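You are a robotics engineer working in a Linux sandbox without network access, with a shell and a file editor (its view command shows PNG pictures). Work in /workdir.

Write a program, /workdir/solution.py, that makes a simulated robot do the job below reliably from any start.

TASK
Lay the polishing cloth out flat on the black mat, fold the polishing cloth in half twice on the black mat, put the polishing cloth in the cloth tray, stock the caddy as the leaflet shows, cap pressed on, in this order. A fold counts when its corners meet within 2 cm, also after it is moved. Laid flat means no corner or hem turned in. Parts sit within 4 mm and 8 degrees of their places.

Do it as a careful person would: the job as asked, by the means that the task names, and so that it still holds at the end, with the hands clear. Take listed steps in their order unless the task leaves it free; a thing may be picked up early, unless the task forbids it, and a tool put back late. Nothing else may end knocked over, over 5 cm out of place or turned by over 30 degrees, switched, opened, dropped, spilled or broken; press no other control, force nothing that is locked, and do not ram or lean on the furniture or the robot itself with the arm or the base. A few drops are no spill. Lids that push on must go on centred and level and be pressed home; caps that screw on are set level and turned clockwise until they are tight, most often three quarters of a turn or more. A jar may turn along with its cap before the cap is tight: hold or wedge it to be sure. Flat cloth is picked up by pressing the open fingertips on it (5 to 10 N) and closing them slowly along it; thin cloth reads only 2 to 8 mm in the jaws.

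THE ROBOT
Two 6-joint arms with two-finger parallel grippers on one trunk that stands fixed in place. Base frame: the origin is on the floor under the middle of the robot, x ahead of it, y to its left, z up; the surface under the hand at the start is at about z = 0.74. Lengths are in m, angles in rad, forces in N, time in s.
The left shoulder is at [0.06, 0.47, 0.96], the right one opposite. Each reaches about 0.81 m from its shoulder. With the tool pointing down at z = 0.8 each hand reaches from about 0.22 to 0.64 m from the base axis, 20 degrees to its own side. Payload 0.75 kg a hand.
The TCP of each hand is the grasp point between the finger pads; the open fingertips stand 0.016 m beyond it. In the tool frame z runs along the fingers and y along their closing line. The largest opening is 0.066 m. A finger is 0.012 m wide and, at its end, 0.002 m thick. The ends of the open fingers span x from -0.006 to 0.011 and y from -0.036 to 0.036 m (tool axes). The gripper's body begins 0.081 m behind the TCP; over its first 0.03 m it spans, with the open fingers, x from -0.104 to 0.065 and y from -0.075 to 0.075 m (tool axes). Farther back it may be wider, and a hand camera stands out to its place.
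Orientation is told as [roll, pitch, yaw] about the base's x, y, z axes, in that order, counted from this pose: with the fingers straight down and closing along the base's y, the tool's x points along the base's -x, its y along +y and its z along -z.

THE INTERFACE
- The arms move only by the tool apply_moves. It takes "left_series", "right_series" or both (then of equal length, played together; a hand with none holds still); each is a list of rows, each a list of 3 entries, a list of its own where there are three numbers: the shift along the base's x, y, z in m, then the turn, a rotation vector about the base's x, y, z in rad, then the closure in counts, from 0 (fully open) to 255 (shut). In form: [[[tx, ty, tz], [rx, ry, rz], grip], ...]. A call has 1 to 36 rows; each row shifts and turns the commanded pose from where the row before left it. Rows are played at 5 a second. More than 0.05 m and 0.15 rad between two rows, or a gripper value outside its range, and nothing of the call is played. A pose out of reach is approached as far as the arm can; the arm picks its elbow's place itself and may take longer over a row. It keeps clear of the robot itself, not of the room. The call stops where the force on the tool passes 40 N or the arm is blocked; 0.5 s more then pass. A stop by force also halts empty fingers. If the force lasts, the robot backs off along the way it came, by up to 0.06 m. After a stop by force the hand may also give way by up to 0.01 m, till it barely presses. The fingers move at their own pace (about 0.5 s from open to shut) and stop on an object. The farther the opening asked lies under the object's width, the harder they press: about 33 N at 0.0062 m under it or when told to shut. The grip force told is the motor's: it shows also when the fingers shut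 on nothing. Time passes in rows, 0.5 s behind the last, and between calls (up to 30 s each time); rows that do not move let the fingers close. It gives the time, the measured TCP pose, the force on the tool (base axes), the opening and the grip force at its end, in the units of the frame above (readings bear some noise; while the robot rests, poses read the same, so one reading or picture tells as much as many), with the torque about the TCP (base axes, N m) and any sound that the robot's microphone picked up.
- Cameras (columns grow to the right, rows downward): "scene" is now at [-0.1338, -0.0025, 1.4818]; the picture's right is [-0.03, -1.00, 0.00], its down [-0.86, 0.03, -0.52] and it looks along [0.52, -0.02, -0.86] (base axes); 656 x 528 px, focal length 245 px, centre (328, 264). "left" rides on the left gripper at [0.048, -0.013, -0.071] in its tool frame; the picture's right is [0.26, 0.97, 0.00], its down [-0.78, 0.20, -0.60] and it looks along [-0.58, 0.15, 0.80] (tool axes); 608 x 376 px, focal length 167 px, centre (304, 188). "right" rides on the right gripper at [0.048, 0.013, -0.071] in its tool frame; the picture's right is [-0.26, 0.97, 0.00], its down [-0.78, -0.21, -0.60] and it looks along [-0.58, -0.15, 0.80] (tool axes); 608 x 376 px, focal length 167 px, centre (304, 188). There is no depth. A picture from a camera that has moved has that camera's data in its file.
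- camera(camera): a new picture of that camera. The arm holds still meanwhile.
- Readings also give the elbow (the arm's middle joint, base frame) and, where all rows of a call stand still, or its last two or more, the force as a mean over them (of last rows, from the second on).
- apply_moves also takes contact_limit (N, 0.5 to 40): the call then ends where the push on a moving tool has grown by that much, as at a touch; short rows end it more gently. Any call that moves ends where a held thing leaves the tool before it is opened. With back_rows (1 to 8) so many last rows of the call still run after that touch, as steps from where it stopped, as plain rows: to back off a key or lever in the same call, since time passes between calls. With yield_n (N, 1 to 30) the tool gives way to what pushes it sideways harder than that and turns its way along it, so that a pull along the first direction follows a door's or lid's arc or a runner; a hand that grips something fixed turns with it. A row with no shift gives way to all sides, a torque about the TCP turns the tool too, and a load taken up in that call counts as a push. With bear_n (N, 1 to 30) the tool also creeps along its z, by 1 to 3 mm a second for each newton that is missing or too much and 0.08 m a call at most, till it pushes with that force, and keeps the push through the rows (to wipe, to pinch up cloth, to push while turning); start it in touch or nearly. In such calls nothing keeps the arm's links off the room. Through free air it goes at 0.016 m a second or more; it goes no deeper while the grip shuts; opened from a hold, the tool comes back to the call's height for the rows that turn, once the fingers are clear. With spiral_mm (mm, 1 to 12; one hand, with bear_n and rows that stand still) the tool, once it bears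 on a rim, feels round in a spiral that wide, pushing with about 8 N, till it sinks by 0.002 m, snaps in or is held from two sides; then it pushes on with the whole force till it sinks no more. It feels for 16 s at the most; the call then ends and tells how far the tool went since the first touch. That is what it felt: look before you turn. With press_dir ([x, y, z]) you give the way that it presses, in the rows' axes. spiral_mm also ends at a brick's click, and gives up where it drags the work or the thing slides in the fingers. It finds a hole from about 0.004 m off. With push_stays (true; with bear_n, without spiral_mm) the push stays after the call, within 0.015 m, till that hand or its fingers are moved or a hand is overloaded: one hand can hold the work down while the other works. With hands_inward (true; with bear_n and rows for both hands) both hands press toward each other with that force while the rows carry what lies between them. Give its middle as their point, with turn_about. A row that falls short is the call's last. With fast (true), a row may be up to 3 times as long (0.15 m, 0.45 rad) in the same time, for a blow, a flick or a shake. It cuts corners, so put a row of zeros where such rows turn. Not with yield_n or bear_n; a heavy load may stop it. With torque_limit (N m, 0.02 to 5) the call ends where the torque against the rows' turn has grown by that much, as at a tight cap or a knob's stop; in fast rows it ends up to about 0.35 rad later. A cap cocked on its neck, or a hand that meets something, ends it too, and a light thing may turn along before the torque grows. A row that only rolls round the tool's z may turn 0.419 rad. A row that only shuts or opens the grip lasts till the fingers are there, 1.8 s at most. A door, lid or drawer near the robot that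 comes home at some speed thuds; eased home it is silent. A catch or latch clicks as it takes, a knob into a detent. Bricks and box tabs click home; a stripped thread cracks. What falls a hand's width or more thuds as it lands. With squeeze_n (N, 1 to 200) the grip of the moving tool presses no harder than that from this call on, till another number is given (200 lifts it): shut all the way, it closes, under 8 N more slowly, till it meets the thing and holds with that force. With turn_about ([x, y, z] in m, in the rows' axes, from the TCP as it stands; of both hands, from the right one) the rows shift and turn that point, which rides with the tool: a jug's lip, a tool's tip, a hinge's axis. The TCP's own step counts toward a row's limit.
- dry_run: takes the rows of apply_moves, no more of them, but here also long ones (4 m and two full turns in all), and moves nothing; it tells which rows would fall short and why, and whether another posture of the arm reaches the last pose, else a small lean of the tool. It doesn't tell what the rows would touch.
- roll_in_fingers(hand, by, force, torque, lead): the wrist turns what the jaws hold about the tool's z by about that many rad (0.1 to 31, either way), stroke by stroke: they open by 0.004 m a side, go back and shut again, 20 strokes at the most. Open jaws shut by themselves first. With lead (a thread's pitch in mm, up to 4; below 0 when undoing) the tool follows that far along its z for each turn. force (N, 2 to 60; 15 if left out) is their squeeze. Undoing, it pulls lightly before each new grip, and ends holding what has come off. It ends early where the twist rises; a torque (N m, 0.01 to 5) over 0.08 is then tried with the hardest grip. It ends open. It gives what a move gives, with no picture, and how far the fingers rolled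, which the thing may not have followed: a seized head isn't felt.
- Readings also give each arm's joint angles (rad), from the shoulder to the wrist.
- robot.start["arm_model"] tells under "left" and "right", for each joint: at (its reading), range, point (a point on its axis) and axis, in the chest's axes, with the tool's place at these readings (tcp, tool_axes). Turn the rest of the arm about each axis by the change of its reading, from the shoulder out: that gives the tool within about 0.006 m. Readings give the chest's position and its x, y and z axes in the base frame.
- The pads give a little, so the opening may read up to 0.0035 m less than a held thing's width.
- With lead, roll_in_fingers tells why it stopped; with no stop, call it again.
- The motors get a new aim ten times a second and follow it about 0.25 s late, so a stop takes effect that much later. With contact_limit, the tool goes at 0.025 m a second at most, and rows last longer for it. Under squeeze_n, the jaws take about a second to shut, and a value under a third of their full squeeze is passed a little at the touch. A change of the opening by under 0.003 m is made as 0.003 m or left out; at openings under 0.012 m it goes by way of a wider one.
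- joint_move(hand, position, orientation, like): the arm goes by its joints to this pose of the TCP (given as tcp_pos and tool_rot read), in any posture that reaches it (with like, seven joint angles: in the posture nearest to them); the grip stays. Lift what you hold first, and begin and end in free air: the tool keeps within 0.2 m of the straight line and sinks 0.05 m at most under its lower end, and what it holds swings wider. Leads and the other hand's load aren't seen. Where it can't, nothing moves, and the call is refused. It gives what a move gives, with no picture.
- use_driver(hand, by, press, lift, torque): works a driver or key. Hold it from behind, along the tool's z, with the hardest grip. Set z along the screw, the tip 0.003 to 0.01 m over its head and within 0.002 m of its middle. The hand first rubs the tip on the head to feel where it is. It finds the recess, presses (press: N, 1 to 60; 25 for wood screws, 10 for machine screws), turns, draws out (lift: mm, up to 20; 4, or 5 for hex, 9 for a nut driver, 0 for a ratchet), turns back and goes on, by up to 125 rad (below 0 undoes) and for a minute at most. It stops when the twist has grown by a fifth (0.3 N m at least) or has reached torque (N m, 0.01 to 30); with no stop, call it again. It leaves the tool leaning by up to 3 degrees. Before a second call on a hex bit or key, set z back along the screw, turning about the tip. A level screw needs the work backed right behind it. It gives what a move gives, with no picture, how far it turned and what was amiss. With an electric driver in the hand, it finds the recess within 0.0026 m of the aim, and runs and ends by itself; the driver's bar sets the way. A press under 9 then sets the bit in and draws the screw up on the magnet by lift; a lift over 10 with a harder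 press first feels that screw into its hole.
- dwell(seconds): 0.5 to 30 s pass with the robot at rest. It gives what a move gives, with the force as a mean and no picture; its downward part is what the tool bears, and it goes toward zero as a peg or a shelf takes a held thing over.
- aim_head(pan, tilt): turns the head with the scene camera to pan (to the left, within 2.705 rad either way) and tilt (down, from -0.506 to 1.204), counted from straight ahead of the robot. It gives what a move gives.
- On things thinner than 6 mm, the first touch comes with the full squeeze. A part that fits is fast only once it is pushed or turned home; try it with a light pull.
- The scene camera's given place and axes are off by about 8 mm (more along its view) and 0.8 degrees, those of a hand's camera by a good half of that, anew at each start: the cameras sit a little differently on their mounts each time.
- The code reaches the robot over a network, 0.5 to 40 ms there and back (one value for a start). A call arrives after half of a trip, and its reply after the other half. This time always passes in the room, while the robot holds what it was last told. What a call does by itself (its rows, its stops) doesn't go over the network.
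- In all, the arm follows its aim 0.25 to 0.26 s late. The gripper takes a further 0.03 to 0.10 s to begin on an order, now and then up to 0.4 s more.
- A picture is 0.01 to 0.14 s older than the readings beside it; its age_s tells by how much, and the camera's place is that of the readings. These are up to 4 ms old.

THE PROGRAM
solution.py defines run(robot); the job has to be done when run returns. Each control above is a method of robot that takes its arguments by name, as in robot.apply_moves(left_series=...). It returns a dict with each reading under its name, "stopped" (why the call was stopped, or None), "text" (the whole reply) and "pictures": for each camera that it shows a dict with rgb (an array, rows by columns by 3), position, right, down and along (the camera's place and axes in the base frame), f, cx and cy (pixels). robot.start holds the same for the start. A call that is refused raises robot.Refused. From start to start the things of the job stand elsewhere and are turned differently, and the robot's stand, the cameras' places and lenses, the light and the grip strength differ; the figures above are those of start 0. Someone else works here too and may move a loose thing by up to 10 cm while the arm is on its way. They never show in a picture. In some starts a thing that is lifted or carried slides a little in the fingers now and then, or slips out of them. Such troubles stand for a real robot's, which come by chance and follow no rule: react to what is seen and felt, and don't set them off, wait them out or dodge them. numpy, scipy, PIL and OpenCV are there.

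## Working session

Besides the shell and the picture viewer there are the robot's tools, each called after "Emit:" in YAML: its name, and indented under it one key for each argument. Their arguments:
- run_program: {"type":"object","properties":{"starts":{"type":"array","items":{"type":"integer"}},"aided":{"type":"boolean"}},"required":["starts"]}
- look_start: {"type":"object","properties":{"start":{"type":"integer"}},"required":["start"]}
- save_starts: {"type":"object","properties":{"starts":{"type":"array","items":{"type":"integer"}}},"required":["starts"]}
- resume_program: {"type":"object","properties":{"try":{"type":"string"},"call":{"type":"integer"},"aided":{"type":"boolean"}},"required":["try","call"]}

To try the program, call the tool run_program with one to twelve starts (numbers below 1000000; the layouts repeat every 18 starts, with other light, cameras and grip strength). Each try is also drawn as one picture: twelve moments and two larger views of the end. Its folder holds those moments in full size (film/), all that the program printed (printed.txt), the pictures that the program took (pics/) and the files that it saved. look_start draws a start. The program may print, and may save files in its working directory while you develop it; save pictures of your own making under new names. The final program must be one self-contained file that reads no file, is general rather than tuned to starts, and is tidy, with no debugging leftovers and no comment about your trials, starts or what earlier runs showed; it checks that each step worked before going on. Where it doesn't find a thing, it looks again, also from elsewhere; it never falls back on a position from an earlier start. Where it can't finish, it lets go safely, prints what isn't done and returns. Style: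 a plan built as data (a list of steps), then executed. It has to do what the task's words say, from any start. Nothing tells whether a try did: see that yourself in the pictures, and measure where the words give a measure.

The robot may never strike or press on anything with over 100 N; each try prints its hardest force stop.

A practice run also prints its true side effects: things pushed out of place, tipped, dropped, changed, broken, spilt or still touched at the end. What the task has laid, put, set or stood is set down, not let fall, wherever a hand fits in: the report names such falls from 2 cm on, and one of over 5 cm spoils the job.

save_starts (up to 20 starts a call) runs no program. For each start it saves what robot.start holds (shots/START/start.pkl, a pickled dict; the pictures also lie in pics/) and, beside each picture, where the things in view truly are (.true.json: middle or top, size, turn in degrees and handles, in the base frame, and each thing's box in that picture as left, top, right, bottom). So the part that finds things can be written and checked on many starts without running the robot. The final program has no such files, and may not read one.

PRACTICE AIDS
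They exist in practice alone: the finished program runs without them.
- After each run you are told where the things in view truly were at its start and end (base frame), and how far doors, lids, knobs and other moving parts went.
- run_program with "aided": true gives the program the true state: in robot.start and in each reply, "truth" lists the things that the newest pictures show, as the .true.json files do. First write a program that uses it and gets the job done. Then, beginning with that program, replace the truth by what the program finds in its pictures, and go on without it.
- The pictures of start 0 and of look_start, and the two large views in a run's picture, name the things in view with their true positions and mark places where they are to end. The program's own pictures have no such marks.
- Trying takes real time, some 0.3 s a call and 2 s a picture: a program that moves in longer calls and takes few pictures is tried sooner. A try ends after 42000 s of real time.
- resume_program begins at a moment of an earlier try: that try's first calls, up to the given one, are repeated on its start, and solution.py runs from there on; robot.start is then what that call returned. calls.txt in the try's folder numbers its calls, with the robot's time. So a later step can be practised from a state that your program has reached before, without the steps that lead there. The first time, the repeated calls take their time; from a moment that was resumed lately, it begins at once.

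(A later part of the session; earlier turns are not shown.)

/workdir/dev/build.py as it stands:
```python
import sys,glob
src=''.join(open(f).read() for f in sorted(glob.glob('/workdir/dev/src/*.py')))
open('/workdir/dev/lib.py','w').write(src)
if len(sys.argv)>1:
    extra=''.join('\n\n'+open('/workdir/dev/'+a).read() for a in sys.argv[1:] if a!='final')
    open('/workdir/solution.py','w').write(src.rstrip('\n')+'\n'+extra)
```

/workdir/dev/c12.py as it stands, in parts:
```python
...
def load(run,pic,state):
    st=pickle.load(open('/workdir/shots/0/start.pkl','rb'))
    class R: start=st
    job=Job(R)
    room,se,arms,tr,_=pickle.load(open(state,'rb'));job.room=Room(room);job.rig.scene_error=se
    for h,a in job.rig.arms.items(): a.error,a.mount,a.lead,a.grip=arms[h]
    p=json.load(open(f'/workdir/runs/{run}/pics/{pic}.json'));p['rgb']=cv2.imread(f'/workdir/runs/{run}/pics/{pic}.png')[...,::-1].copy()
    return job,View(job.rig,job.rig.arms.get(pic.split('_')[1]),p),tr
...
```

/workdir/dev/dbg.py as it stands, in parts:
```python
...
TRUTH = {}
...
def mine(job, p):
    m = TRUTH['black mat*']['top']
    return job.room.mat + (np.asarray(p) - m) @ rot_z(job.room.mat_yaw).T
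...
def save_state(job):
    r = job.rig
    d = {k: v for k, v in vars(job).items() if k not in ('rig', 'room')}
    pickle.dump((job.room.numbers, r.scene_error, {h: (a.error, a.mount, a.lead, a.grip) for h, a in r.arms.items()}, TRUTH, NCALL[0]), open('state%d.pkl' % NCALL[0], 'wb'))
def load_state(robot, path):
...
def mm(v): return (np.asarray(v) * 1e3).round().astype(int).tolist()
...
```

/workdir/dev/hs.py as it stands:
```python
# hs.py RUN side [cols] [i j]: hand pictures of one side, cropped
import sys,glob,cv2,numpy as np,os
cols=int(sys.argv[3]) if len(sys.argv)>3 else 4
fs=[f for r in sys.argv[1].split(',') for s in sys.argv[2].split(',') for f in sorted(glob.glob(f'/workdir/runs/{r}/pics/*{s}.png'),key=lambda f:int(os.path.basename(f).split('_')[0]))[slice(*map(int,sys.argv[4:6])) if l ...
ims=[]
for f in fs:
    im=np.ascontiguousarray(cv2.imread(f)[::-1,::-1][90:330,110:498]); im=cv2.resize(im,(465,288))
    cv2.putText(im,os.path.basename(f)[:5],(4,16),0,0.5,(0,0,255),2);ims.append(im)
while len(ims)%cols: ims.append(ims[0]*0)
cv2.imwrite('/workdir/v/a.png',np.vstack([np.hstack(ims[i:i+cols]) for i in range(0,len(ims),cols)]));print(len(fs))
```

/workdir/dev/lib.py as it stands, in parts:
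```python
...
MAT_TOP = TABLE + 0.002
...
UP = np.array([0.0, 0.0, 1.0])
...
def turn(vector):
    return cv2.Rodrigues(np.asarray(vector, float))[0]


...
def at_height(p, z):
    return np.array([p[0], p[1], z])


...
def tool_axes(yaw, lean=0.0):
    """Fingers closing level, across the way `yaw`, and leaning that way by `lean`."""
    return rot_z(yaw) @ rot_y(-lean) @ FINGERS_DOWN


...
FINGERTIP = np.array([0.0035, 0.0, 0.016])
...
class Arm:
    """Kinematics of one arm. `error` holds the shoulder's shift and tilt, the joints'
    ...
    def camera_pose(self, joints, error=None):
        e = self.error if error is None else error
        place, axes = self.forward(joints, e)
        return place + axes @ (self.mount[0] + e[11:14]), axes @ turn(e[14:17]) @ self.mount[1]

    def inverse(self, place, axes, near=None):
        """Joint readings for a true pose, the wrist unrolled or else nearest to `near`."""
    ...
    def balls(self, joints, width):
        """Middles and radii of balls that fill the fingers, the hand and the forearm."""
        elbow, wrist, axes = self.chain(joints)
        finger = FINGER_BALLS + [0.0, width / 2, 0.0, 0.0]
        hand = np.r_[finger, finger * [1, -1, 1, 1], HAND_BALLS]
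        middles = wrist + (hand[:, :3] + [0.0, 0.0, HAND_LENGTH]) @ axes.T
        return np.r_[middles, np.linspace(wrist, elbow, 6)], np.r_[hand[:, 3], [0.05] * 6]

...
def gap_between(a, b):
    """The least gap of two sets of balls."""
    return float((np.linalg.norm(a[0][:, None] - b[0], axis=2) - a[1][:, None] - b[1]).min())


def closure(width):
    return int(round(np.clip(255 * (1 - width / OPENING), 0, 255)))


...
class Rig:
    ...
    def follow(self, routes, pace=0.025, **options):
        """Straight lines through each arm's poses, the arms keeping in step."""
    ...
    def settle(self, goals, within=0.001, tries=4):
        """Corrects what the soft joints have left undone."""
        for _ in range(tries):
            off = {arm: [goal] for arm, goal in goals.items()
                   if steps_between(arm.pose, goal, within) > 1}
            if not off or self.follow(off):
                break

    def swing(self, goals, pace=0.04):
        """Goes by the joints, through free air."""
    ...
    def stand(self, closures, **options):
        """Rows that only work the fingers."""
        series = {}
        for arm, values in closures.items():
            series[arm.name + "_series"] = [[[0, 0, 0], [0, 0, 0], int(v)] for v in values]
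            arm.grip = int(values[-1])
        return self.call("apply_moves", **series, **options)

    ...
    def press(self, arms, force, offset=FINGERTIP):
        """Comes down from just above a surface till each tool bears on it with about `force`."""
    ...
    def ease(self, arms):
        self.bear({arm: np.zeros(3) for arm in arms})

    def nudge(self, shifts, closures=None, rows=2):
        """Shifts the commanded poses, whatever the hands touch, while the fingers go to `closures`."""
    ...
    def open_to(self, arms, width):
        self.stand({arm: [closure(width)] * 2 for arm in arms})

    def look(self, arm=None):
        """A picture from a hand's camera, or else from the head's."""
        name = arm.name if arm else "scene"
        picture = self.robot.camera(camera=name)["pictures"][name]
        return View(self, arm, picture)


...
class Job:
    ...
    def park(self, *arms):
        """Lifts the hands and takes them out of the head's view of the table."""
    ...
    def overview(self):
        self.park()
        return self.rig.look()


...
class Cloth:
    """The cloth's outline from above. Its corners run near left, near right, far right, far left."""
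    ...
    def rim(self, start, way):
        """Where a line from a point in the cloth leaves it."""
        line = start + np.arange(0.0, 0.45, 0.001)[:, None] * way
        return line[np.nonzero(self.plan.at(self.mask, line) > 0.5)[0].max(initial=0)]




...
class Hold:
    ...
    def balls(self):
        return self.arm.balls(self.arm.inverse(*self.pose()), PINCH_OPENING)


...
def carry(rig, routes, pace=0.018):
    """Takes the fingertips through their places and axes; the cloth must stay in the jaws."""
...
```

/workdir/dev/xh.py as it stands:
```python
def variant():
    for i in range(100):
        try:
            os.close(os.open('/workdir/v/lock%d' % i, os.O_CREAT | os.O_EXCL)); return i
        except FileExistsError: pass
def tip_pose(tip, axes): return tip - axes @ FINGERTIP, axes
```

View /workdir/v/a.png

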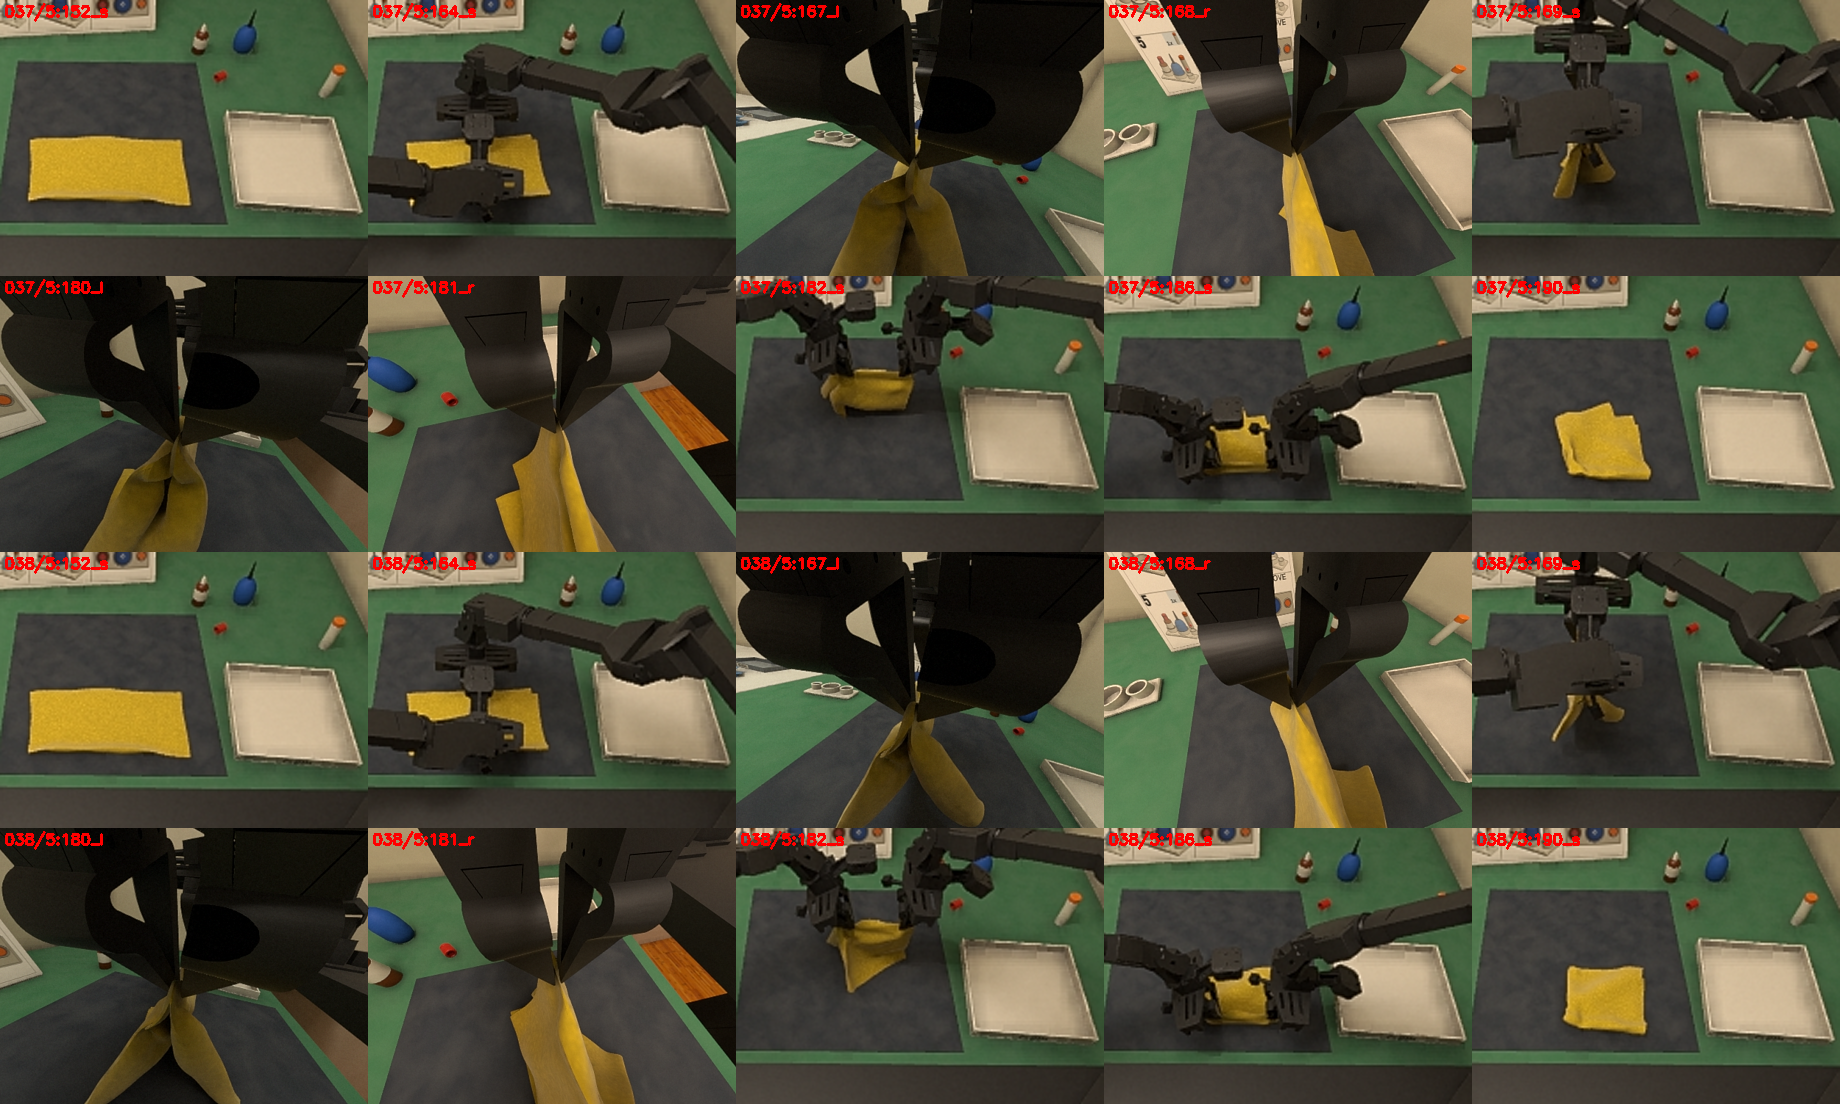

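```bash
cd /workdir
cat > dev/x23.py <<'E'
def report(job, cl, on_mat): pass
def truth(job): return mine(job, TRUTH['polishing cloth']['own_corners'])
def plough(job, arm, hem, out, yaw, inner, outer, force, drop, lean=0.0, spy=None):
    rig = job.rig; opening = inner + outer
    axes = turn(np.cross(UP, out) * np.arcsin(drop / opening)) @ tool_axes(yaw, lean)
    p = at_height(hem + (outer - inner) / 2 * out, MAT_TOP + .001)
    pose = lambda z: (p + z * UP - axes @ FINGERTIP, axes)
    arm.grip = closure(opening)
    rig.swing({arm: pose(.06)})
    low = {arm: pose(.007)}
    rig.follow({arm: [low[arm]]}, .018); rig.settle(low, .001, 3)
    rig.press(low, force); t0 = arm.tip
    if spy: rig.look(spy)
    for k in range(3):
        rig.nudge({arm: -out * opening / 6}, closure(opening * (2 - k) / 3), rows=5)
        if spy: rig.look(spy)
    f = arm.force.copy(); rig.ease(low)
    print('off', mm(t0 - p), 'went', mm(arm.tip - t0), 'F', f.round(), 'w%.1f' % (arm.width * 1e3))
def main(robot):
    V = variant(); inner, drop, F = ((.040, .0015, 10), (.040, .003, 10))[V]
    job = load_state(robot, '/workdir/runs/032_start5/state124.pkl'); rig = job.rig; L, R = rig.left, rig.right
    cl = Cloth(job.overview(), job.room); c0 = truth(job); out = np.array([1., 0, 0]); print(mm(c0))
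    hem = cl.rim(at_height([cl.middle[0], c0[:, 1].mean()], MAT_TOP), out)
    rig.swing({L: (hem + [-.02, .10, .035], tool_axes(-np.pi / 2, .75))})
    plough(job, R, hem, out, -np.pi / 2, inner, .008, F, drop, spy=L)
    rig.look(); print('moved', mm(truth(job) - c0))
    carry(rig, {R: [(R.tip + [0, 0, .05], tool_axes(-np.pi / 2))]}); rig.look(L); print('w%.1f' % (R.width * 1e3))
E
rm -f v/lock*; python3 dev/build.py dbg.py xh.py x23.py; python3 - <<'E'
import sys; sys.path.insert(0,'/workdir/dev')
from lib import *
import pickle
st=pickle.load(open('/workdir/shots/0/start.pkl','rb'))
L,R=Arm('left',st),Arm('right',st)
hem=np.array([.434,-.04,.742])
for dy,lean in((.10,.75),(.12,.75),(.14,.8)):
  for yaw in (-np.pi/2,np.pi/2):
    ax=tool_axes(yaw,0);qr=R.inverse(hem-[.016,0,0]-ax@FINGERTIP,ax)
    ql=L.inverse(hem+[-.02,dy,.035],tool_axes(-np.pi/2,lean))
    print(dy,lean,yaw,qr is not None and ql is not None and gap_between(L.balls(ql,.066),R.balls(qr,.048)), L.camera_pose(ql)[0].round(3))
    ql=L.inverse(hem+[-.02,dy,.035],tool_axes(np.pi/2,-lean))
    print('   flipped',qr is not None and ql is not None and gap_between(L.balls(ql,.066),R.balls(qr,.048)), ql is not None and L.camera_pose(ql)[0].round(3))
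E
```

```text
0.1 0.75 -1.5707963267948966 0.03994561537810244 [0.401 0.144 0.796]
   flipped 0.030683401340066696 [0.427 0.073 0.862]
0.1 0.75 1.5707963267948966 -0.010770557439012 [0.401 0.144 0.796]
   flipped -0.031152304709087184 [0.427 0.073 0.862]
0.12 0.75 -1.5707963267948966 0.05955744137395329 [0.401 0.164 0.796]
   flipped 0.04896456593636477 [0.427 0.093 0.862]
0.12 0.75 1.5707963267948966 -0.0013809162175805745 [0.401 0.164 0.796]
   flipped -0.01416512502691078 [0.427 0.093 0.862]
0.14 0.8 -1.5707963267948966 0.08692968681323529 [0.401 0.184 0.792]
   flipped 0.07198596582673872 [0.427 0.117 0.861]
0.14 0.8 1.5707963267948966 0.017627247726870562 [0.401 0.184 0.792]
   flipped 0.009392045897731328 [0.427 0.117 0.861]
```

Emit:
resume_program:
  try: "032_start5"
  call: 124
  aided: true

```text
start 5: the program ran to its end; ended at 205 s after 24 calls; force stops 0; side effects: lens cloth is still touched; picture: runs/044_start5/film.png
truly, at the start (base frame, m): polishing cloth middle [0.409, 0.319, 0.741], its own corners [[0.254, 0.477, 0.741], [0.251, 0.175, 0.741], [0.555, 0.167, 0.742], [0.558, 0.467, 0.741]], 100% lying open; black mat top [0.455, -0.05, 0.742], turned -90.0 degrees; cloth tray top [0.38, -0.397, 0.744], turned -94.0 degrees; cleaning caddy middle [0.594, 0.324, 0.756], turned 98.0 degrees; dropper bottle middle [0.705, -0.269, 0.78], turned 14.0 degrees; dust blower middle [0.714, -0.375, 0.797], turned 174.0 degrees; swab tube middle [0.567, -0.531, 0.78], turned 108.0 degrees; dropper cap middle [0.612, -0.306, 0.75], turned 33.0 degrees; cloth tray middle [0.38, -0.397, 0.752], turned -94.0 degrees
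truly, at the end (base frame, m): polishing cloth middle [0.363, -0.048, 0.75], its own corners [[0.438, 0.104, 0.743], [0.435, -0.189, 0.743], [0.443, -0.18, 0.748], [0.444, 0.071, 0.744]], 48% lying open; black mat top [0.455, -0.05, 0.742], turned -90.0 degrees; cloth tray top [0.38, -0.397, 0.744], turned -94.0 degrees; cleaning caddy middle [0.594, 0.324, 0.756], turned 98.0 degrees; dropper bottle middle [0.705, -0.269, 0.78], turned 14.0 degrees; dust blower middle [0.714, -0.375, 0.797], turned 174.0 degrees; swab tube middle [0.567, -0.531, 0.78], turned 108.0 degrees; dropper cap middle [0.612, -0.306, 0.75], turned 33.0 degrees; cloth tray middle [0.38, -0.397, 0.752], turned -94.0 degrees; leaflet middle [0.857, 0.046, 0.873], turned -85.0 degrees
[[430, 114, 743], [431, -189, 743], [431, -193, 747], [431, 109, 744]]
   [call 141 stopped: stopped in row 5 (right hand): the held thing left the tool; the commanded pose is now the measured one]
off [-4, -3, 1] went [-12, -3, 1] F [4. 4. 2.] w4.2
moved [[8, -7, 0], [6, 4, 0], [8, 6, 0], [11, -12, 0]]
w2.2
```

Emit:
resume_program:
  try: "032_start5"
  call: 124
  aided: true

```text
start 5: the program ran to its end; ended at 202 s after 22 calls; force stops 0; side effects: lens cloth is still touched; picture: runs/045_start5/film.png
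truly, at the start (base frame, m): polishing cloth middle [0.409, 0.319, 0.741], its own corners [[0.254, 0.477, 0.741], [0.251, 0.175, 0.741], [0.555, 0.167, 0.742], [0.558, 0.467, 0.741]], 100% lying open; black mat top [0.455, -0.05, 0.742], turned -90.0 degrees; cloth tray top [0.38, -0.397, 0.744], turned -94.0 degrees; cleaning caddy middle [0.594, 0.324, 0.756], turned 98.0 degrees; dropper bottle middle [0.705, -0.269, 0.78], turned 14.0 degrees; dust blower middle [0.714, -0.375, 0.797], turned 174.0 degrees; swab tube middle [0.567, -0.531, 0.78], turned 108.0 degrees; dropper cap middle [0.612, -0.306, 0.75], turned 33.0 degrees; cloth tray middle [0.38, -0.397, 0.752], turned -94.0 degrees
truly, at the end (base frame, m): polishing cloth middle [0.36, -0.049, 0.75], its own corners [[0.437, 0.101, 0.743], [0.428, -0.194, 0.743], [0.438, -0.185, 0.748], [0.444, 0.074, 0.743]], 50% lying open; black mat top [0.455, -0.05, 0.742], turned -90.0 degrees; cloth tray top [0.38, -0.397, 0.744], turned -94.0 degrees; cleaning caddy middle [0.594, 0.324, 0.756], turned 98.0 degrees; dropper bottle middle [0.705, -0.269, 0.78], turned 14.0 degrees; dust blower middle [0.714, -0.375, 0.797], turned 174.0 degrees; swab tube middle [0.567, -0.531, 0.78], turned 108.0 degrees; dropper cap middle [0.612, -0.306, 0.75], turned 33.0 degrees; cloth tray middle [0.38, -0.397, 0.752], turned -94.0 degrees; leaflet middle [0.857, 0.046, 0.873], turned -85.0 degrees
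[[430, 114, 743], [431, -189, 743], [431, -193, 747], [431, 109, 744]]
   [call 139 stopped: stopped in row 5 (right hand): the held thing left the tool; the commanded pose is now the measured one]
off [-2, 0, 2] went [-12, -5, 1] F [4. 4. 3.] w2.2
moved [[8, -8, 0], [2, 0, 0], [5, 2, 0], [11, -13, 0]]
w2.1
```

```bash
cd /workdir; cat > dev/cz.py <<'E'
# cz.py RUN[,RUN] side cols cx cy w : crop of hand pictures (turned upright) about cx,cy, width w
import sys,glob,cv2,numpy as np,os
cols=int(sys.argv[3]);cx,cy,w=map(int,sys.argv[4:7]);h=w*2//3
fs=[f for r in sys.argv[1].split(',') for f in sorted(glob.glob(f'/workdir/runs/{r}/pics/*{sys.argv[2]}.png'),key=lambda f:int(os.path.basename(f).split('_')[0]))]
if len(sys.argv)>7: fs=[f for f in fs if int(sys.argv[7])<=int(os.path.basename(f).split('_')[0])<=int(sys.argv[8])]
W=min(460,1800//cols);ims=[]
for f in fs:
    im=np.ascontiguousarray(cv2.imread(f)[::-1,::-1][max(0,cy-h//2):cy+h//2,max(0,cx-w//2):cx+w//2]); im=cv2.resize(im,(W,W*2//3),interpolation=cv2.INTER_CUBIC)
    cv2.putText(im,os.path.basename(f)[:5],(4,16),0,0.5,(0,0,255),2);ims.append(im)
while len(ims)%cols: ims.append(ims[0]*0)
cv2.imwrite('/workdir/v/a.png',np.vstack([np.hstack(ims[i:i+cols]) for i in range(0,len(ims),cols)]));print(len(fs))
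E
python3 dev/cz.py 044_start5,045_start5 left 5 320 190 180
```

```text
10
```

View /workdir/v/a.png

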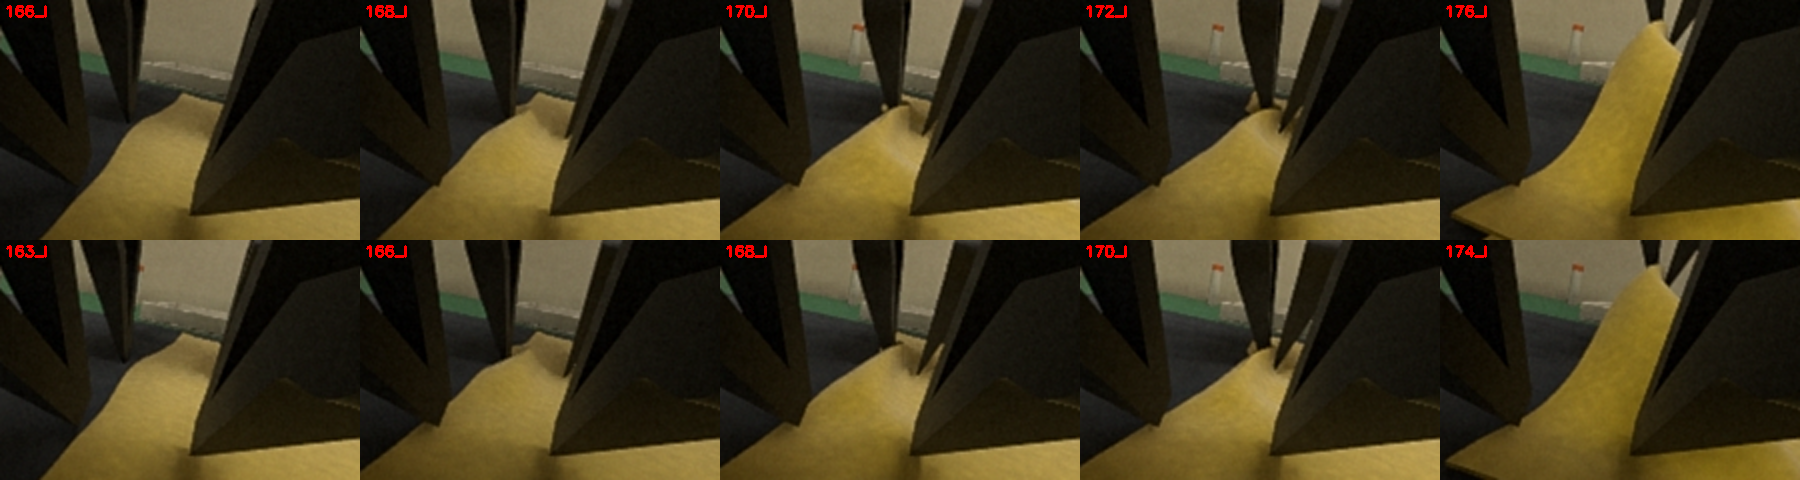

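```bash
cd /workdir; python3 - <<'E'
import cv2,numpy as np,glob
a=[cv2.imread(f'runs/044_start5/pics/{n}_left.png')[::-1,::-1][60:330,150:500] for n in (166,172,176)]
a=[cv2.resize(np.ascontiguousarray(x),None,fx=1.7,fy=1.7,interpolation=cv2.INTER_CUBIC) for x in a]
cv2.imwrite('v/a.png',np.hstack(a))
E
python3 -c "import mujoco" 2>&1 | tail -1; python3 -c "import numba" 2>&1 | tail -1; nproc
```

```text
ModuleNotFoundError: No module named 'numba'
2
```

View /workdir/v/a.png

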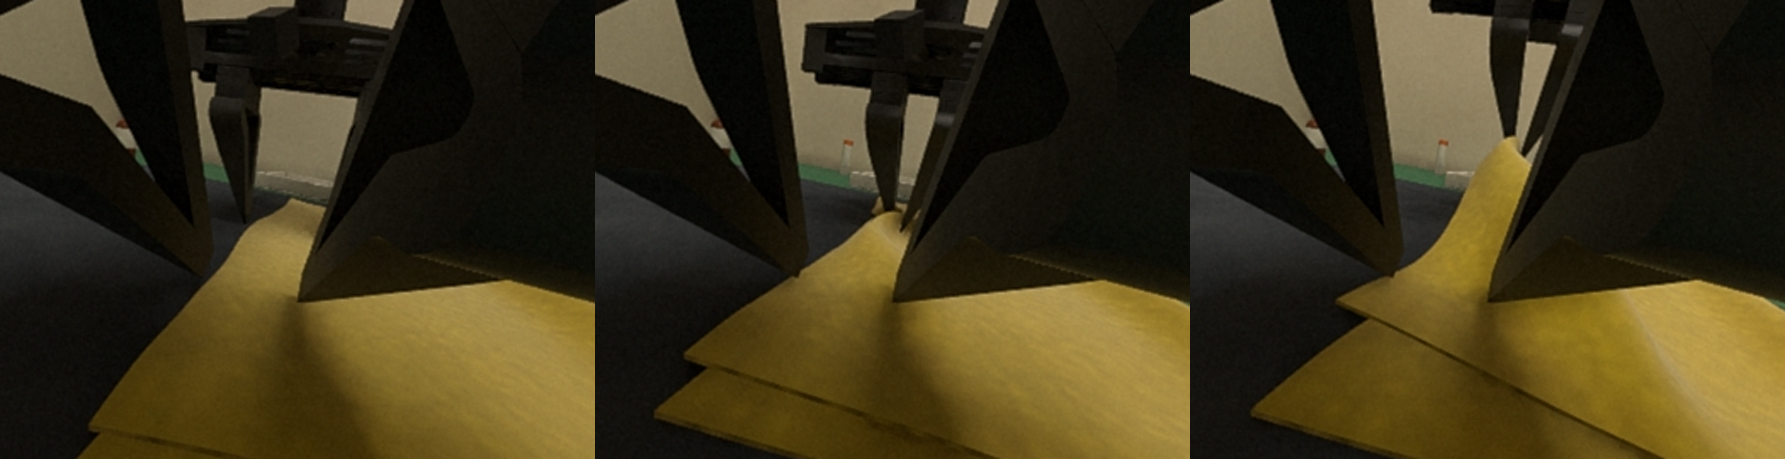

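```bash
cd /workdir; python3 -c "import mujoco; print(mujoco.__version__)"; free -g | head -2; python3 - <<'E'
import json
j=json.load(open('/workdir/shots/5/pics/000_scene.true.json')) if __import__('os').path.exists('/workdir/shots/5/pics/000_scene.true.json') else None
print(str(j)[:1500])
E
ls shots/5 shots/5/pics
```

```text
3.10.0
               total        used        free      shared  buff/cache   available
Mem:               3           0           3           0           0           3
{'time_s': 0.0, 'things': [{'name': 'polishing cloth', 'centre': [0.409, 0.319, 0.741], 'corners': [[0.558, 0.467, 0.741], [0.254, 0.477, 0.741], [0.251, 0.175, 0.741], [0.555, 0.167, 0.742]], 'top_z': 0.756, 'own_corners': [[0.254, 0.477, 0.741], [0.251, 0.175, 0.741], [0.555, 0.167, 0.742], [0.558, 0.467, 0.741]], 'lies_open': 1.0, 'box': [149, 240, 257, 323]}, {'name': 'black mat', 'top': [0.455, -0.05, 0.742], 'size': [0.42, 0.42], 'yaw': -90.0}, {'name': 'cloth tray', 'top': [0.38, -0.397, 0.744], 'size': [0.21, 0.21], 'yaw': -94.0}, {'name': 'cleaning caddy', 'centre': [0.594, 0.324, 0.756], 'size': [0.16, 0.07, 0.032], 'yaw': 98.0, 'tilt': 0, 'foot_top_z': [0.74, 0.772], 'box': [193, 224, 237, 243]}, {'name': 'dropper bottle', 'centre': [0.705, -0.269, 0.78], 'size': [0.031, 0.031, 0.08], 'yaw': 14.0, 'tilt': 0, 'foot_top_z': [0.74, 0.82]}, {'name': 'dust blower', 'centre': [0.714, -0.375, 0.797], 'size': [0.046, 0.046, 0.115], 'yaw': 174.0, 'tilt': 0, 'foot_top_z': [0.74, 0.855], 'box': [379, 190, 391, 205]}, {'name': 'swab tube', 'centre': [0.567, -0.531, 0.78], 'size': [0.023, 0.023, 0.081], 'yaw': 108.0, 'tilt': 0, 'foot_top_z': [0.74, 0.821], 'box': [428, 206, 440, 225]}, {'name': 'dropper cap', 'centre': [0.612, -0.306, 0.75], 'size': [0.02, 0.02, 0.024], 'yaw': 33.0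, 'tilt': 90, 'foot_top_z': [0.74, 0.76], 'box': [370, 215, 378, 222]}, {'name': 'cloth tray', 'centre': [0.38, -0.397, 0.752], 'size': [0.22, 0.22, 0.024], 'yaw': -94.0, 'tilt': 0, 'foot_top_z': [0.7
shots/5:
pics
start.pkl

shots/5/pics:
000_left.json
000_left.png
000_left.true.json
000_right.json
000_right.png
000_right.true.json
000_scene.json
000_scene.png
000_scene.true.json
```

```bash
cd /workdir; python3 dev/hs.py 032_start5 left 4 0 8; cut -c1-200 runs/032_start5/printed.txt
```

```text
8
  pinch l w2.9 r w2.9
  span 0.268
hang L [5, -4, 9] R [5, -3, 0] [-1, -143] [165, 163]
0,150 L [1, -4, 7] R [5, -2, 0] [1, -143] [144, 151]
-60,132 L [-1, -8, 3] R [2, -5, 2] [19, -136] [137, 130]
-120,112 L [1, -5, 0] R [1, -4, 3] [49, -115] [116, 117]
-170,85 L [1, -5, 1] R [0, -4, 4] [82, -87] [88, 87]
-220,48 L [2, -5, 1] R [0, -4, 4] [110, -50] [51, 50]
-260,14 L [2, -6, 1] R [0, -4, 4] [128, -17] [18, 17]
free L [1, -5, 1] R [0, -4, 4] [229, -283] [284, 278]
0.757
```

View /workdir/v/a.png

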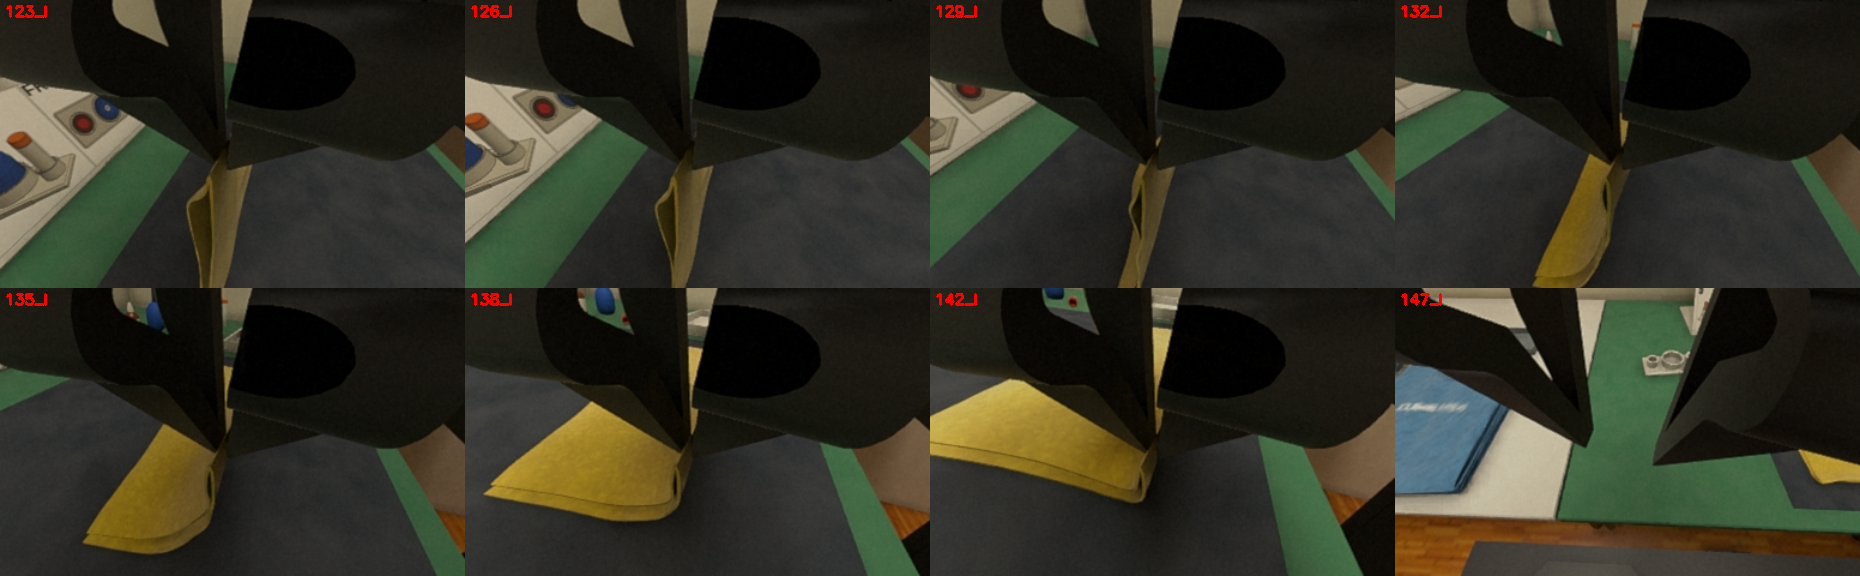

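```bash
cd /workdir
cat > dev/x23.py <<'E'
def report(job, cl, on_mat): pass
def truth(job): return mine(job, TRUTH['polishing cloth']['own_corners'])
def plough(job, arm, hem, out, yaw, inner, outer, force, drop, lean=0.0, share=1.0):
    rig = job.rig; opening = inner + outer
    axes = turn(np.cross(UP, out) * np.arcsin(drop / opening)) @ tool_axes(yaw, lean)
    p = at_height(hem + (outer - inner) / 2 * out, MAT_TOP + .001)
    pose = lambda z: (p + z * UP - axes @ FINGERTIP, axes)
    arm.grip = closure(opening)
    rig.swing({arm: pose(.06)})
    low = {arm: pose(.007)}
    rig.follow({arm: [low[arm]]}, .018); rig.settle(low, .001, 3)
    rig.press(low, force); t0 = arm.tip
    rig.look(arm)
    for k in range(3):
        rig.nudge({arm: -out * share * opening / 6}, closure(opening * (2 - k) / 3), rows=5)
        rig.look(arm)
        if k == 1: f = arm.force.copy()
    rig.stand({arm: [255] * 2}); rig.ease(low)
    print('off', mm(t0 - p), 'went', mm(arm.tip - t0), 'F', f.round(), 'w%.1f' % (arm.width * 1e3))
def main(robot):
    V = variant()
    job = load_state(robot, '/workdir/runs/032_start5/state124.pkl'); rig = job.rig; L, R = rig.left, rig.right
    cl = Cloth(job.overview(), job.room); c0 = truth(job)
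    for arm, ids, (inner, drop, F, yaw) in zip((L, R), ([0, 3], [1, 2]), (((.042, .0015, 12, np.pi), (.042, .003, 12, np.pi)), ((.042, .0015, 12, 0), (.056, .003, 12, 0)))[V]):
        out = np.array([0., arm.side, 0]); hem = c0[ids[1]] - [.018, 0, 0]
        plough(job, arm, hem, out, 0.0, inner, .010, F, drop)
        carry(rig, {arm: [(arm.tip + [0, -arm.side * .01, .04], tool_axes(0.0))]}); rig.look(arm); print('w%.1f' % (arm.width * 1e3), mm(truth(job)[ids] - arm.tip))
E
rm -f v/lock*; python3 dev/build.py dbg.py xh.py x23.py
```

```text
(no output)
```

Emit:
resume_program:
  try: "032_start5"
  call: 124
  aided: true

```text
start 5: the program ran to its end; ended at 211 s after 32 calls; force stops 0; side effects: lens cloth is still touched; picture: runs/046_start5/film.png
truly, at the start (base frame, m): polishing cloth middle [0.409, 0.319, 0.741], its own corners [[0.254, 0.477, 0.741], [0.251, 0.175, 0.741], [0.555, 0.167, 0.742], [0.558, 0.467, 0.741]], 100% lying open; black mat top [0.455, -0.05, 0.742], turned -90.0 degrees; cloth tray top [0.38, -0.397, 0.744], turned -94.0 degrees; cleaning caddy middle [0.594, 0.324, 0.756], turned 98.0 degrees; dropper bottle middle [0.705, -0.269, 0.78], turned 14.0 degrees; dust blower middle [0.714, -0.375, 0.797], turned 174.0 degrees; swab tube middle [0.567, -0.531, 0.78], turned 108.0 degrees; dropper cap middle [0.612, -0.306, 0.75], turned 33.0 degrees; cloth tray middle [0.38, -0.397, 0.752], turned -94.0 degrees
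truly, at the end (base frame, m): polishing cloth middle [0.369, -0.047, 0.757], its own corners [[0.433, 0.054, 0.787], [0.431, -0.149, 0.791], [0.434, -0.154, 0.79], [0.433, 0.055, 0.815]], 43% lying open; black mat top [0.455, -0.05, 0.742], turned -90.0 degrees; cloth tray top [0.38, -0.397, 0.744], turned -94.0 degrees; cleaning caddy middle [0.594, 0.324, 0.756], turned 98.0 degrees; dropper bottle middle [0.705, -0.269, 0.78], turned 14.0 degrees; dust blower middle [0.714, -0.375, 0.797], turned 174.0 degrees; swab tube middle [0.567, -0.531, 0.78], turned 108.0 degrees; dropper cap middle [0.612, -0.306, 0.75], turned 33.0 degrees; cloth tray middle [0.38, -0.397, 0.752], turned -94.0 degrees; leaflet middle [0.857, 0.046, 0.873], turned -85.0 degrees
off [-1, 2, 2] went [2, -21, 1] F [-4.  5. 18.] w3.0
w3.0 [[17, 1, -1], [18, 2, 26]]
off [-2, -2, 2] went [1, 21, 1] F [-3. -4. 10.] w4.2
w2.9 [[19, -2, 7], [22, -7, 6]]
```

```bash
cd /workdir; python3 dev/cz.py 046_start5 left 5 304 200 210; cp v/a.png v/b.png; python3 dev/cz.py 046_start5 right 5 304 200 210; python3 -c "
import cv2,numpy as np;cv2.imwrite('v/a.png',np.vstack([cv2.imread('v/b.png'),cv2.imread('v/a.png')]))"
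```

```text
5
6
```

View /workdir/v/a.png

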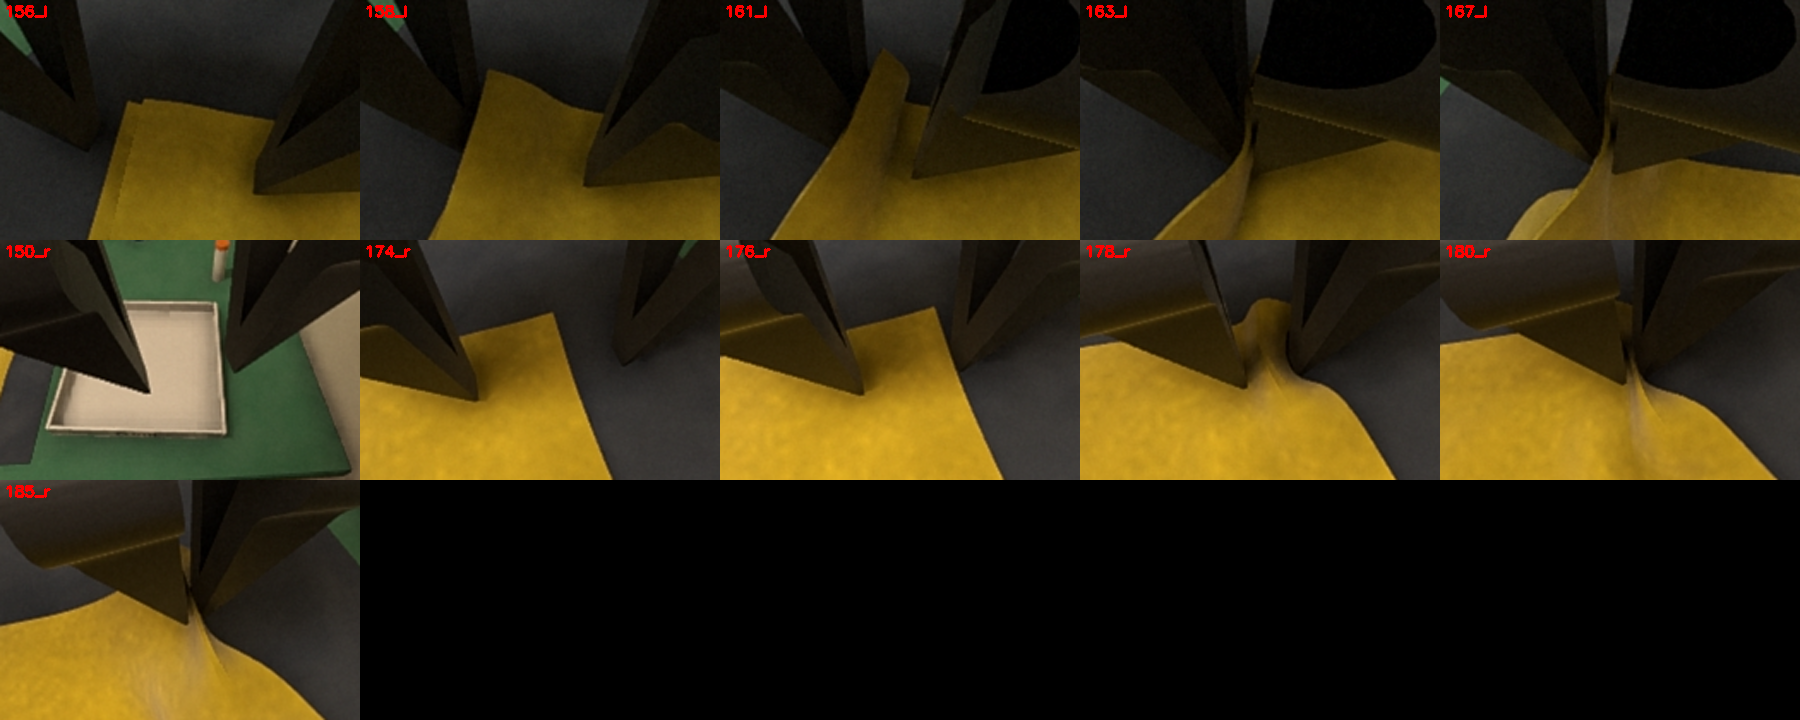

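```bash
cd /workdir
cat > dev/x24.py <<'E'
def report(job, cl, on_mat): pass
def truth(job): return mine(job, TRUTH['polishing cloth']['own_corners'])
def trace(job, tag, hands=False):
    r = job.rig
    if hands: r.look(r.left); r.look(r.right)
    r.look(); c = truth(job)
    print(tag, [mm(p - c.mean(0)) for p in c], 'worst', mm(max(np.linalg.norm(a - b) for a in c for b in c)))
def plough(job, arm, hem, out, yaw, inner, outer, force, drop, lean=0.0, via=0 * UP):
    rig = job.rig; opening = inner + outer
    axes = turn(np.cross(UP, out) * np.arcsin(drop / opening)) @ tool_axes(yaw, lean)
    p = at_height(hem + (outer - inner) / 2 * out, MAT_TOP + .001 + .005 * abs(np.sin(lean)))
    pose = lambda z: (p + z * UP - axes @ FINGERTIP, axes)
    arm.grip = closure(opening)
    rig.swing({arm: (pose(.05)[0] + via, axes)})
    low = {arm: pose(.007)}
    rig.follow({arm: [pose(.035), low[arm]]}, .018); rig.settle(low, .001, 3)
    rig.press(low, force); t0 = arm.tip
    rig.look(arm)
    rig.nudge({arm: -out * opening / 2}, 255, rows=15)
    rig.stand({arm: [255] * 2}); rig.ease(low); rig.look(arm)
    print('off', mm(t0 - p), 'went', mm(arm.tip - t0), 'w%.1f' % (arm.width * 1e3))
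def main(robot):
    V = variant(); fi, si, lean = ((.052, .030, .5), (.044, .030, .5))[V]
    job = load_state(robot, '/workdir/runs/032_start5/state124.pkl'); rig = job.rig; L, R = rig.left, rig.right
    cl = Cloth(job.overview(), job.room); c0 = truth(job); X = np.array([1., 0, 0]); Y = np.array([0., 1, 0])
    mid = at_height([cl.middle[0], c0[:, 1].mean()], MAT_TOP)
    plough(job, R, cl.rim(mid, X), X, np.pi / 2, fi, .010, 12, .002, lean)
    plough(job, L, cl.rim(mid, -X), -X, -np.pi / 2, si, .014, 10, .003, lean, via=.06 * Y)
    ax = {R: tool_axes(np.pi / 2, lean), L: tool_axes(-np.pi / 2, lean)}
    middle = (L.tip + R.tip) / 2; spokes = {a: at_height(a.tip - middle, 0) for a in (L, R)}; print('span', mm(2 * spokes[R]))
    def go(points, pace): carry(rig, {a: [(p + spokes[a], ax[a]) for p in points] for a in (L, R)}, pace)
    top = MAT_TOP + .185
    go([at_height(middle, top)], .02); trace(job, 'hang', True)
    go([np.array([.36, .11, top])], .02)
    for b, z in ((0, 165), (80, 140), (140, 118), (190, 88), (240, 50), (280, 16)):
        go([np.array([.36, .11 - b / 1e3, MAT_TOP + z / 1e3])], .015)
        if b in (140, 280): trace(job, b, b < 200)
    rig.open_to([L, R], 0.024)
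    rig.follow({a: [(a.place - .08 * a.pose[1][:, 2], a.pose[1])] for a in (L, R)})
    job.park(); trace(job, 'free'); print(TRUTH['polishing cloth']['top_z']); save_state(job)
E
rm -f v/lock*; python3 dev/build.py dbg.py xh.py x24.py; python3 - <<'E'
import sys; sys.path.insert(0,'/workdir/dev')
from lib import *
import pickle
st=pickle.load(open('/workdir/shots/0/start.pkl','rb'))
L,R=Arm('left',st),Arm('right',st)
def q(a,p,ax): return a.inverse(np.array(p)-ax@FINGERTIP,ax)
for lean in (.4,.5,.6):
  for sr in (1,-1):
    for sl in (1,-1):
      ar=tool_axes(sr*np.pi/2,sr*lean);al=tool_axes(-sl*np.pi/2,sl*lean)
      qr=q(R,[.434-.052,-.04,.745],ar);ql=q(L,[.288+.008,-.04,.745],al);ql2=q(L,[.288+.03,-.04,.745],al)
      print(lean,sr,sl,round(gap_between(L.balls(ql,.044),R.balls(qr,.003)),3),round(gap_between(L.balls(ql2,.003),R.balls(qr,.003)),3),[x is not None and round(x[2],2) for x in (q(R,[.395,.11,.927],ar),q(L,[.325,-.17,.76],al))],qr.round(1)[3:],ql.round(1)[3:])
E
```

```text
0.4 1 1 0.004 -0.012 [False, False] [ 0.5  0.6 -1.1] [-0.4  0.6  0.8]
0.4 1 -1 -0.001 -0.014 [False, False] [ 0.5  0.6 -1.1] [-0.4  0.6 -2.4]
0.4 -1 1 -0.001 -0.014 [False, False] [0.5 0.6 2. ] [-0.4  0.6  0.8]
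0.4 -1 -1 0.003 -0.009 [False, False] [0.5 0.6 2. ] [-0.4  0.6 -2.4]
0.5 1 1 0.009 -0.009 [False, False] [ 0.7  0.5 -1.3] [-0.6  0.5  1. ]
0.5 1 -1 0.015 0.005 [False, False] [ 0.7  0.5 -1.3] [-0.6  0.4 -2.1]
0.5 -1 1 0.015 0.005 [np.float64(0.47), False] [0.7 0.5 1.8] [-0.6  0.5  1. ]
0.5 -1 -1 0.02 0.011 [np.float64(0.47), False] [0.7 0.5 1.8] [-0.6  0.4 -2.1]
0.6 1 1 -0.002 -0.024 [np.float64(0.67), np.float64(0.72)] [ 1.   0.5 -1.6] [-0.9  0.4  1.3]
0.6 1 -1 0.033 0.026 [np.float64(0.67), np.float64(0.78)] [ 1.   0.5 -1.6] [-0.9  0.4 -1.8]
0.6 -1 1 0.033 0.026 [np.float64(0.74), np.float64(0.72)] [1.  0.5 1.5] [-0.9  0.4  1.3]
0.6 -1 -1 0.039 0.025 [np.float64(0.74), np.float64(0.78)] [1.  0.5 1.5] [-0.9  0.4 -1.8]
```

```bash
cd /workdir; sed -i 's/((.052, .030, .5), (.044, .030, .5))/((.052, .030, .6), (.044, .030, .6))/; s/-X, -np.pi \/ 2, si, .014, 10, .003, lean,/-X, np.pi \/ 2, si, .014, 10, .003, -lean,/; s/L: tool_axes(-np.pi \/ 2, lean)}/L: tool_axes(np.pi \/ 2, -lean)}/' dev/x24.py; grep -n "lean" dev/x24.py | cut -c1-150; rm -f v/lock*; python3 dev/build.py dbg.py xh.py x24.py
```

```text
8:def plough(job, arm, hem, out, yaw, inner, outer, force, drop, lean=0.0, via=0 * UP):
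10:    axes = turn(np.cross(UP, out) * np.arcsin(drop / opening)) @ tool_axes(yaw, lean)
11:    p = at_height(hem + (outer - inner) / 2 * out, MAT_TOP + .001 + .005 * abs(np.sin(lean)))
23:    V = variant(); fi, si, lean = ((.052, .030, .6), (.044, .030, .6))[V]
27:    plough(job, R, cl.rim(mid, X), X, np.pi / 2, fi, .010, 12, .002, lean)
28:    plough(job, L, cl.rim(mid, -X), -X, np.pi / 2, si, .014, 10, .003, -lean, via=.06 * Y)
29:    ax = {R: tool_axes(np.pi / 2, lean), L: tool_axes(np.pi / 2, -lean)}
```

Emit:
resume_program:
  try: "032_start5"
  call: 124
  aided: true

```text
start 5: the program ran to its end; ended at 232 s after 43 calls; force stops 0; side effects: none; picture: runs/047_start5/film.png
truly, at the start (base frame, m): polishing cloth middle [0.409, 0.319, 0.741], its own corners [[0.254, 0.477, 0.741], [0.251, 0.175, 0.741], [0.555, 0.167, 0.742], [0.558, 0.467, 0.741]], 100% lying open; black mat top [0.455, -0.05, 0.742], turned -90.0 degrees; cloth tray top [0.38, -0.397, 0.744], turned -94.0 degrees; cleaning caddy middle [0.594, 0.324, 0.756], turned 98.0 degrees; dropper bottle middle [0.705, -0.269, 0.78], turned 14.0 degrees; dust blower middle [0.714, -0.375, 0.797], turned 174.0 degrees; swab tube middle [0.567, -0.531, 0.78], turned 108.0 degrees; dropper cap middle [0.612, -0.306, 0.75], turned 33.0 degrees; cloth tray middle [0.38, -0.397, 0.752], turned -94.0 degrees
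truly, at the end (base frame, m): polishing cloth middle [0.37, -0.136, 0.751], its own corners [[0.461, -0.047, 0.743], [0.446, -0.122, 0.743], [0.446, -0.136, 0.743], [0.458, -0.062, 0.745]], 30% lying open; black mat top [0.455, -0.05, 0.742], turned -90.0 degrees; cloth tray top [0.38, -0.397, 0.744], turned -94.0 degrees; cleaning caddy middle [0.594, 0.324, 0.756], turned 98.0 degrees; dropper bottle middle [0.705, -0.269, 0.78], turned 14.0 degrees; dust blower middle [0.714, -0.375, 0.797], turned 174.0 degrees; swab tube middle [0.567, -0.531, 0.78], turned 108.0 degrees; dropper cap middle [0.612, -0.306, 0.75], turned 33.0 degrees; cloth tray middle [0.38, -0.397, 0.752], turned -94.0 degrees
off [-1, -1, 2] went [-30, 0, 1] w3.2
off [-2, 4, 3] went [17, -3, 3] w2.3
span [74, 1, 0]
hang [[4, 40, -6], [-3, -37, -3], [-2, -41, -1], [1, 39, 9]] worst 81
140 [[9, 22, -5], [-9, -19, -3], [-6, -25, -1], [5, 22, 10]] worst 49
280 [[8, 41, -1], [-7, -27, 0], [-6, -40, -1], [5, 26, 1]] worst 81
free [[8, 45, -1], [-7, -30, -1], [-7, -44, -1], [5, 30, 1]] worst 90
0.78
```

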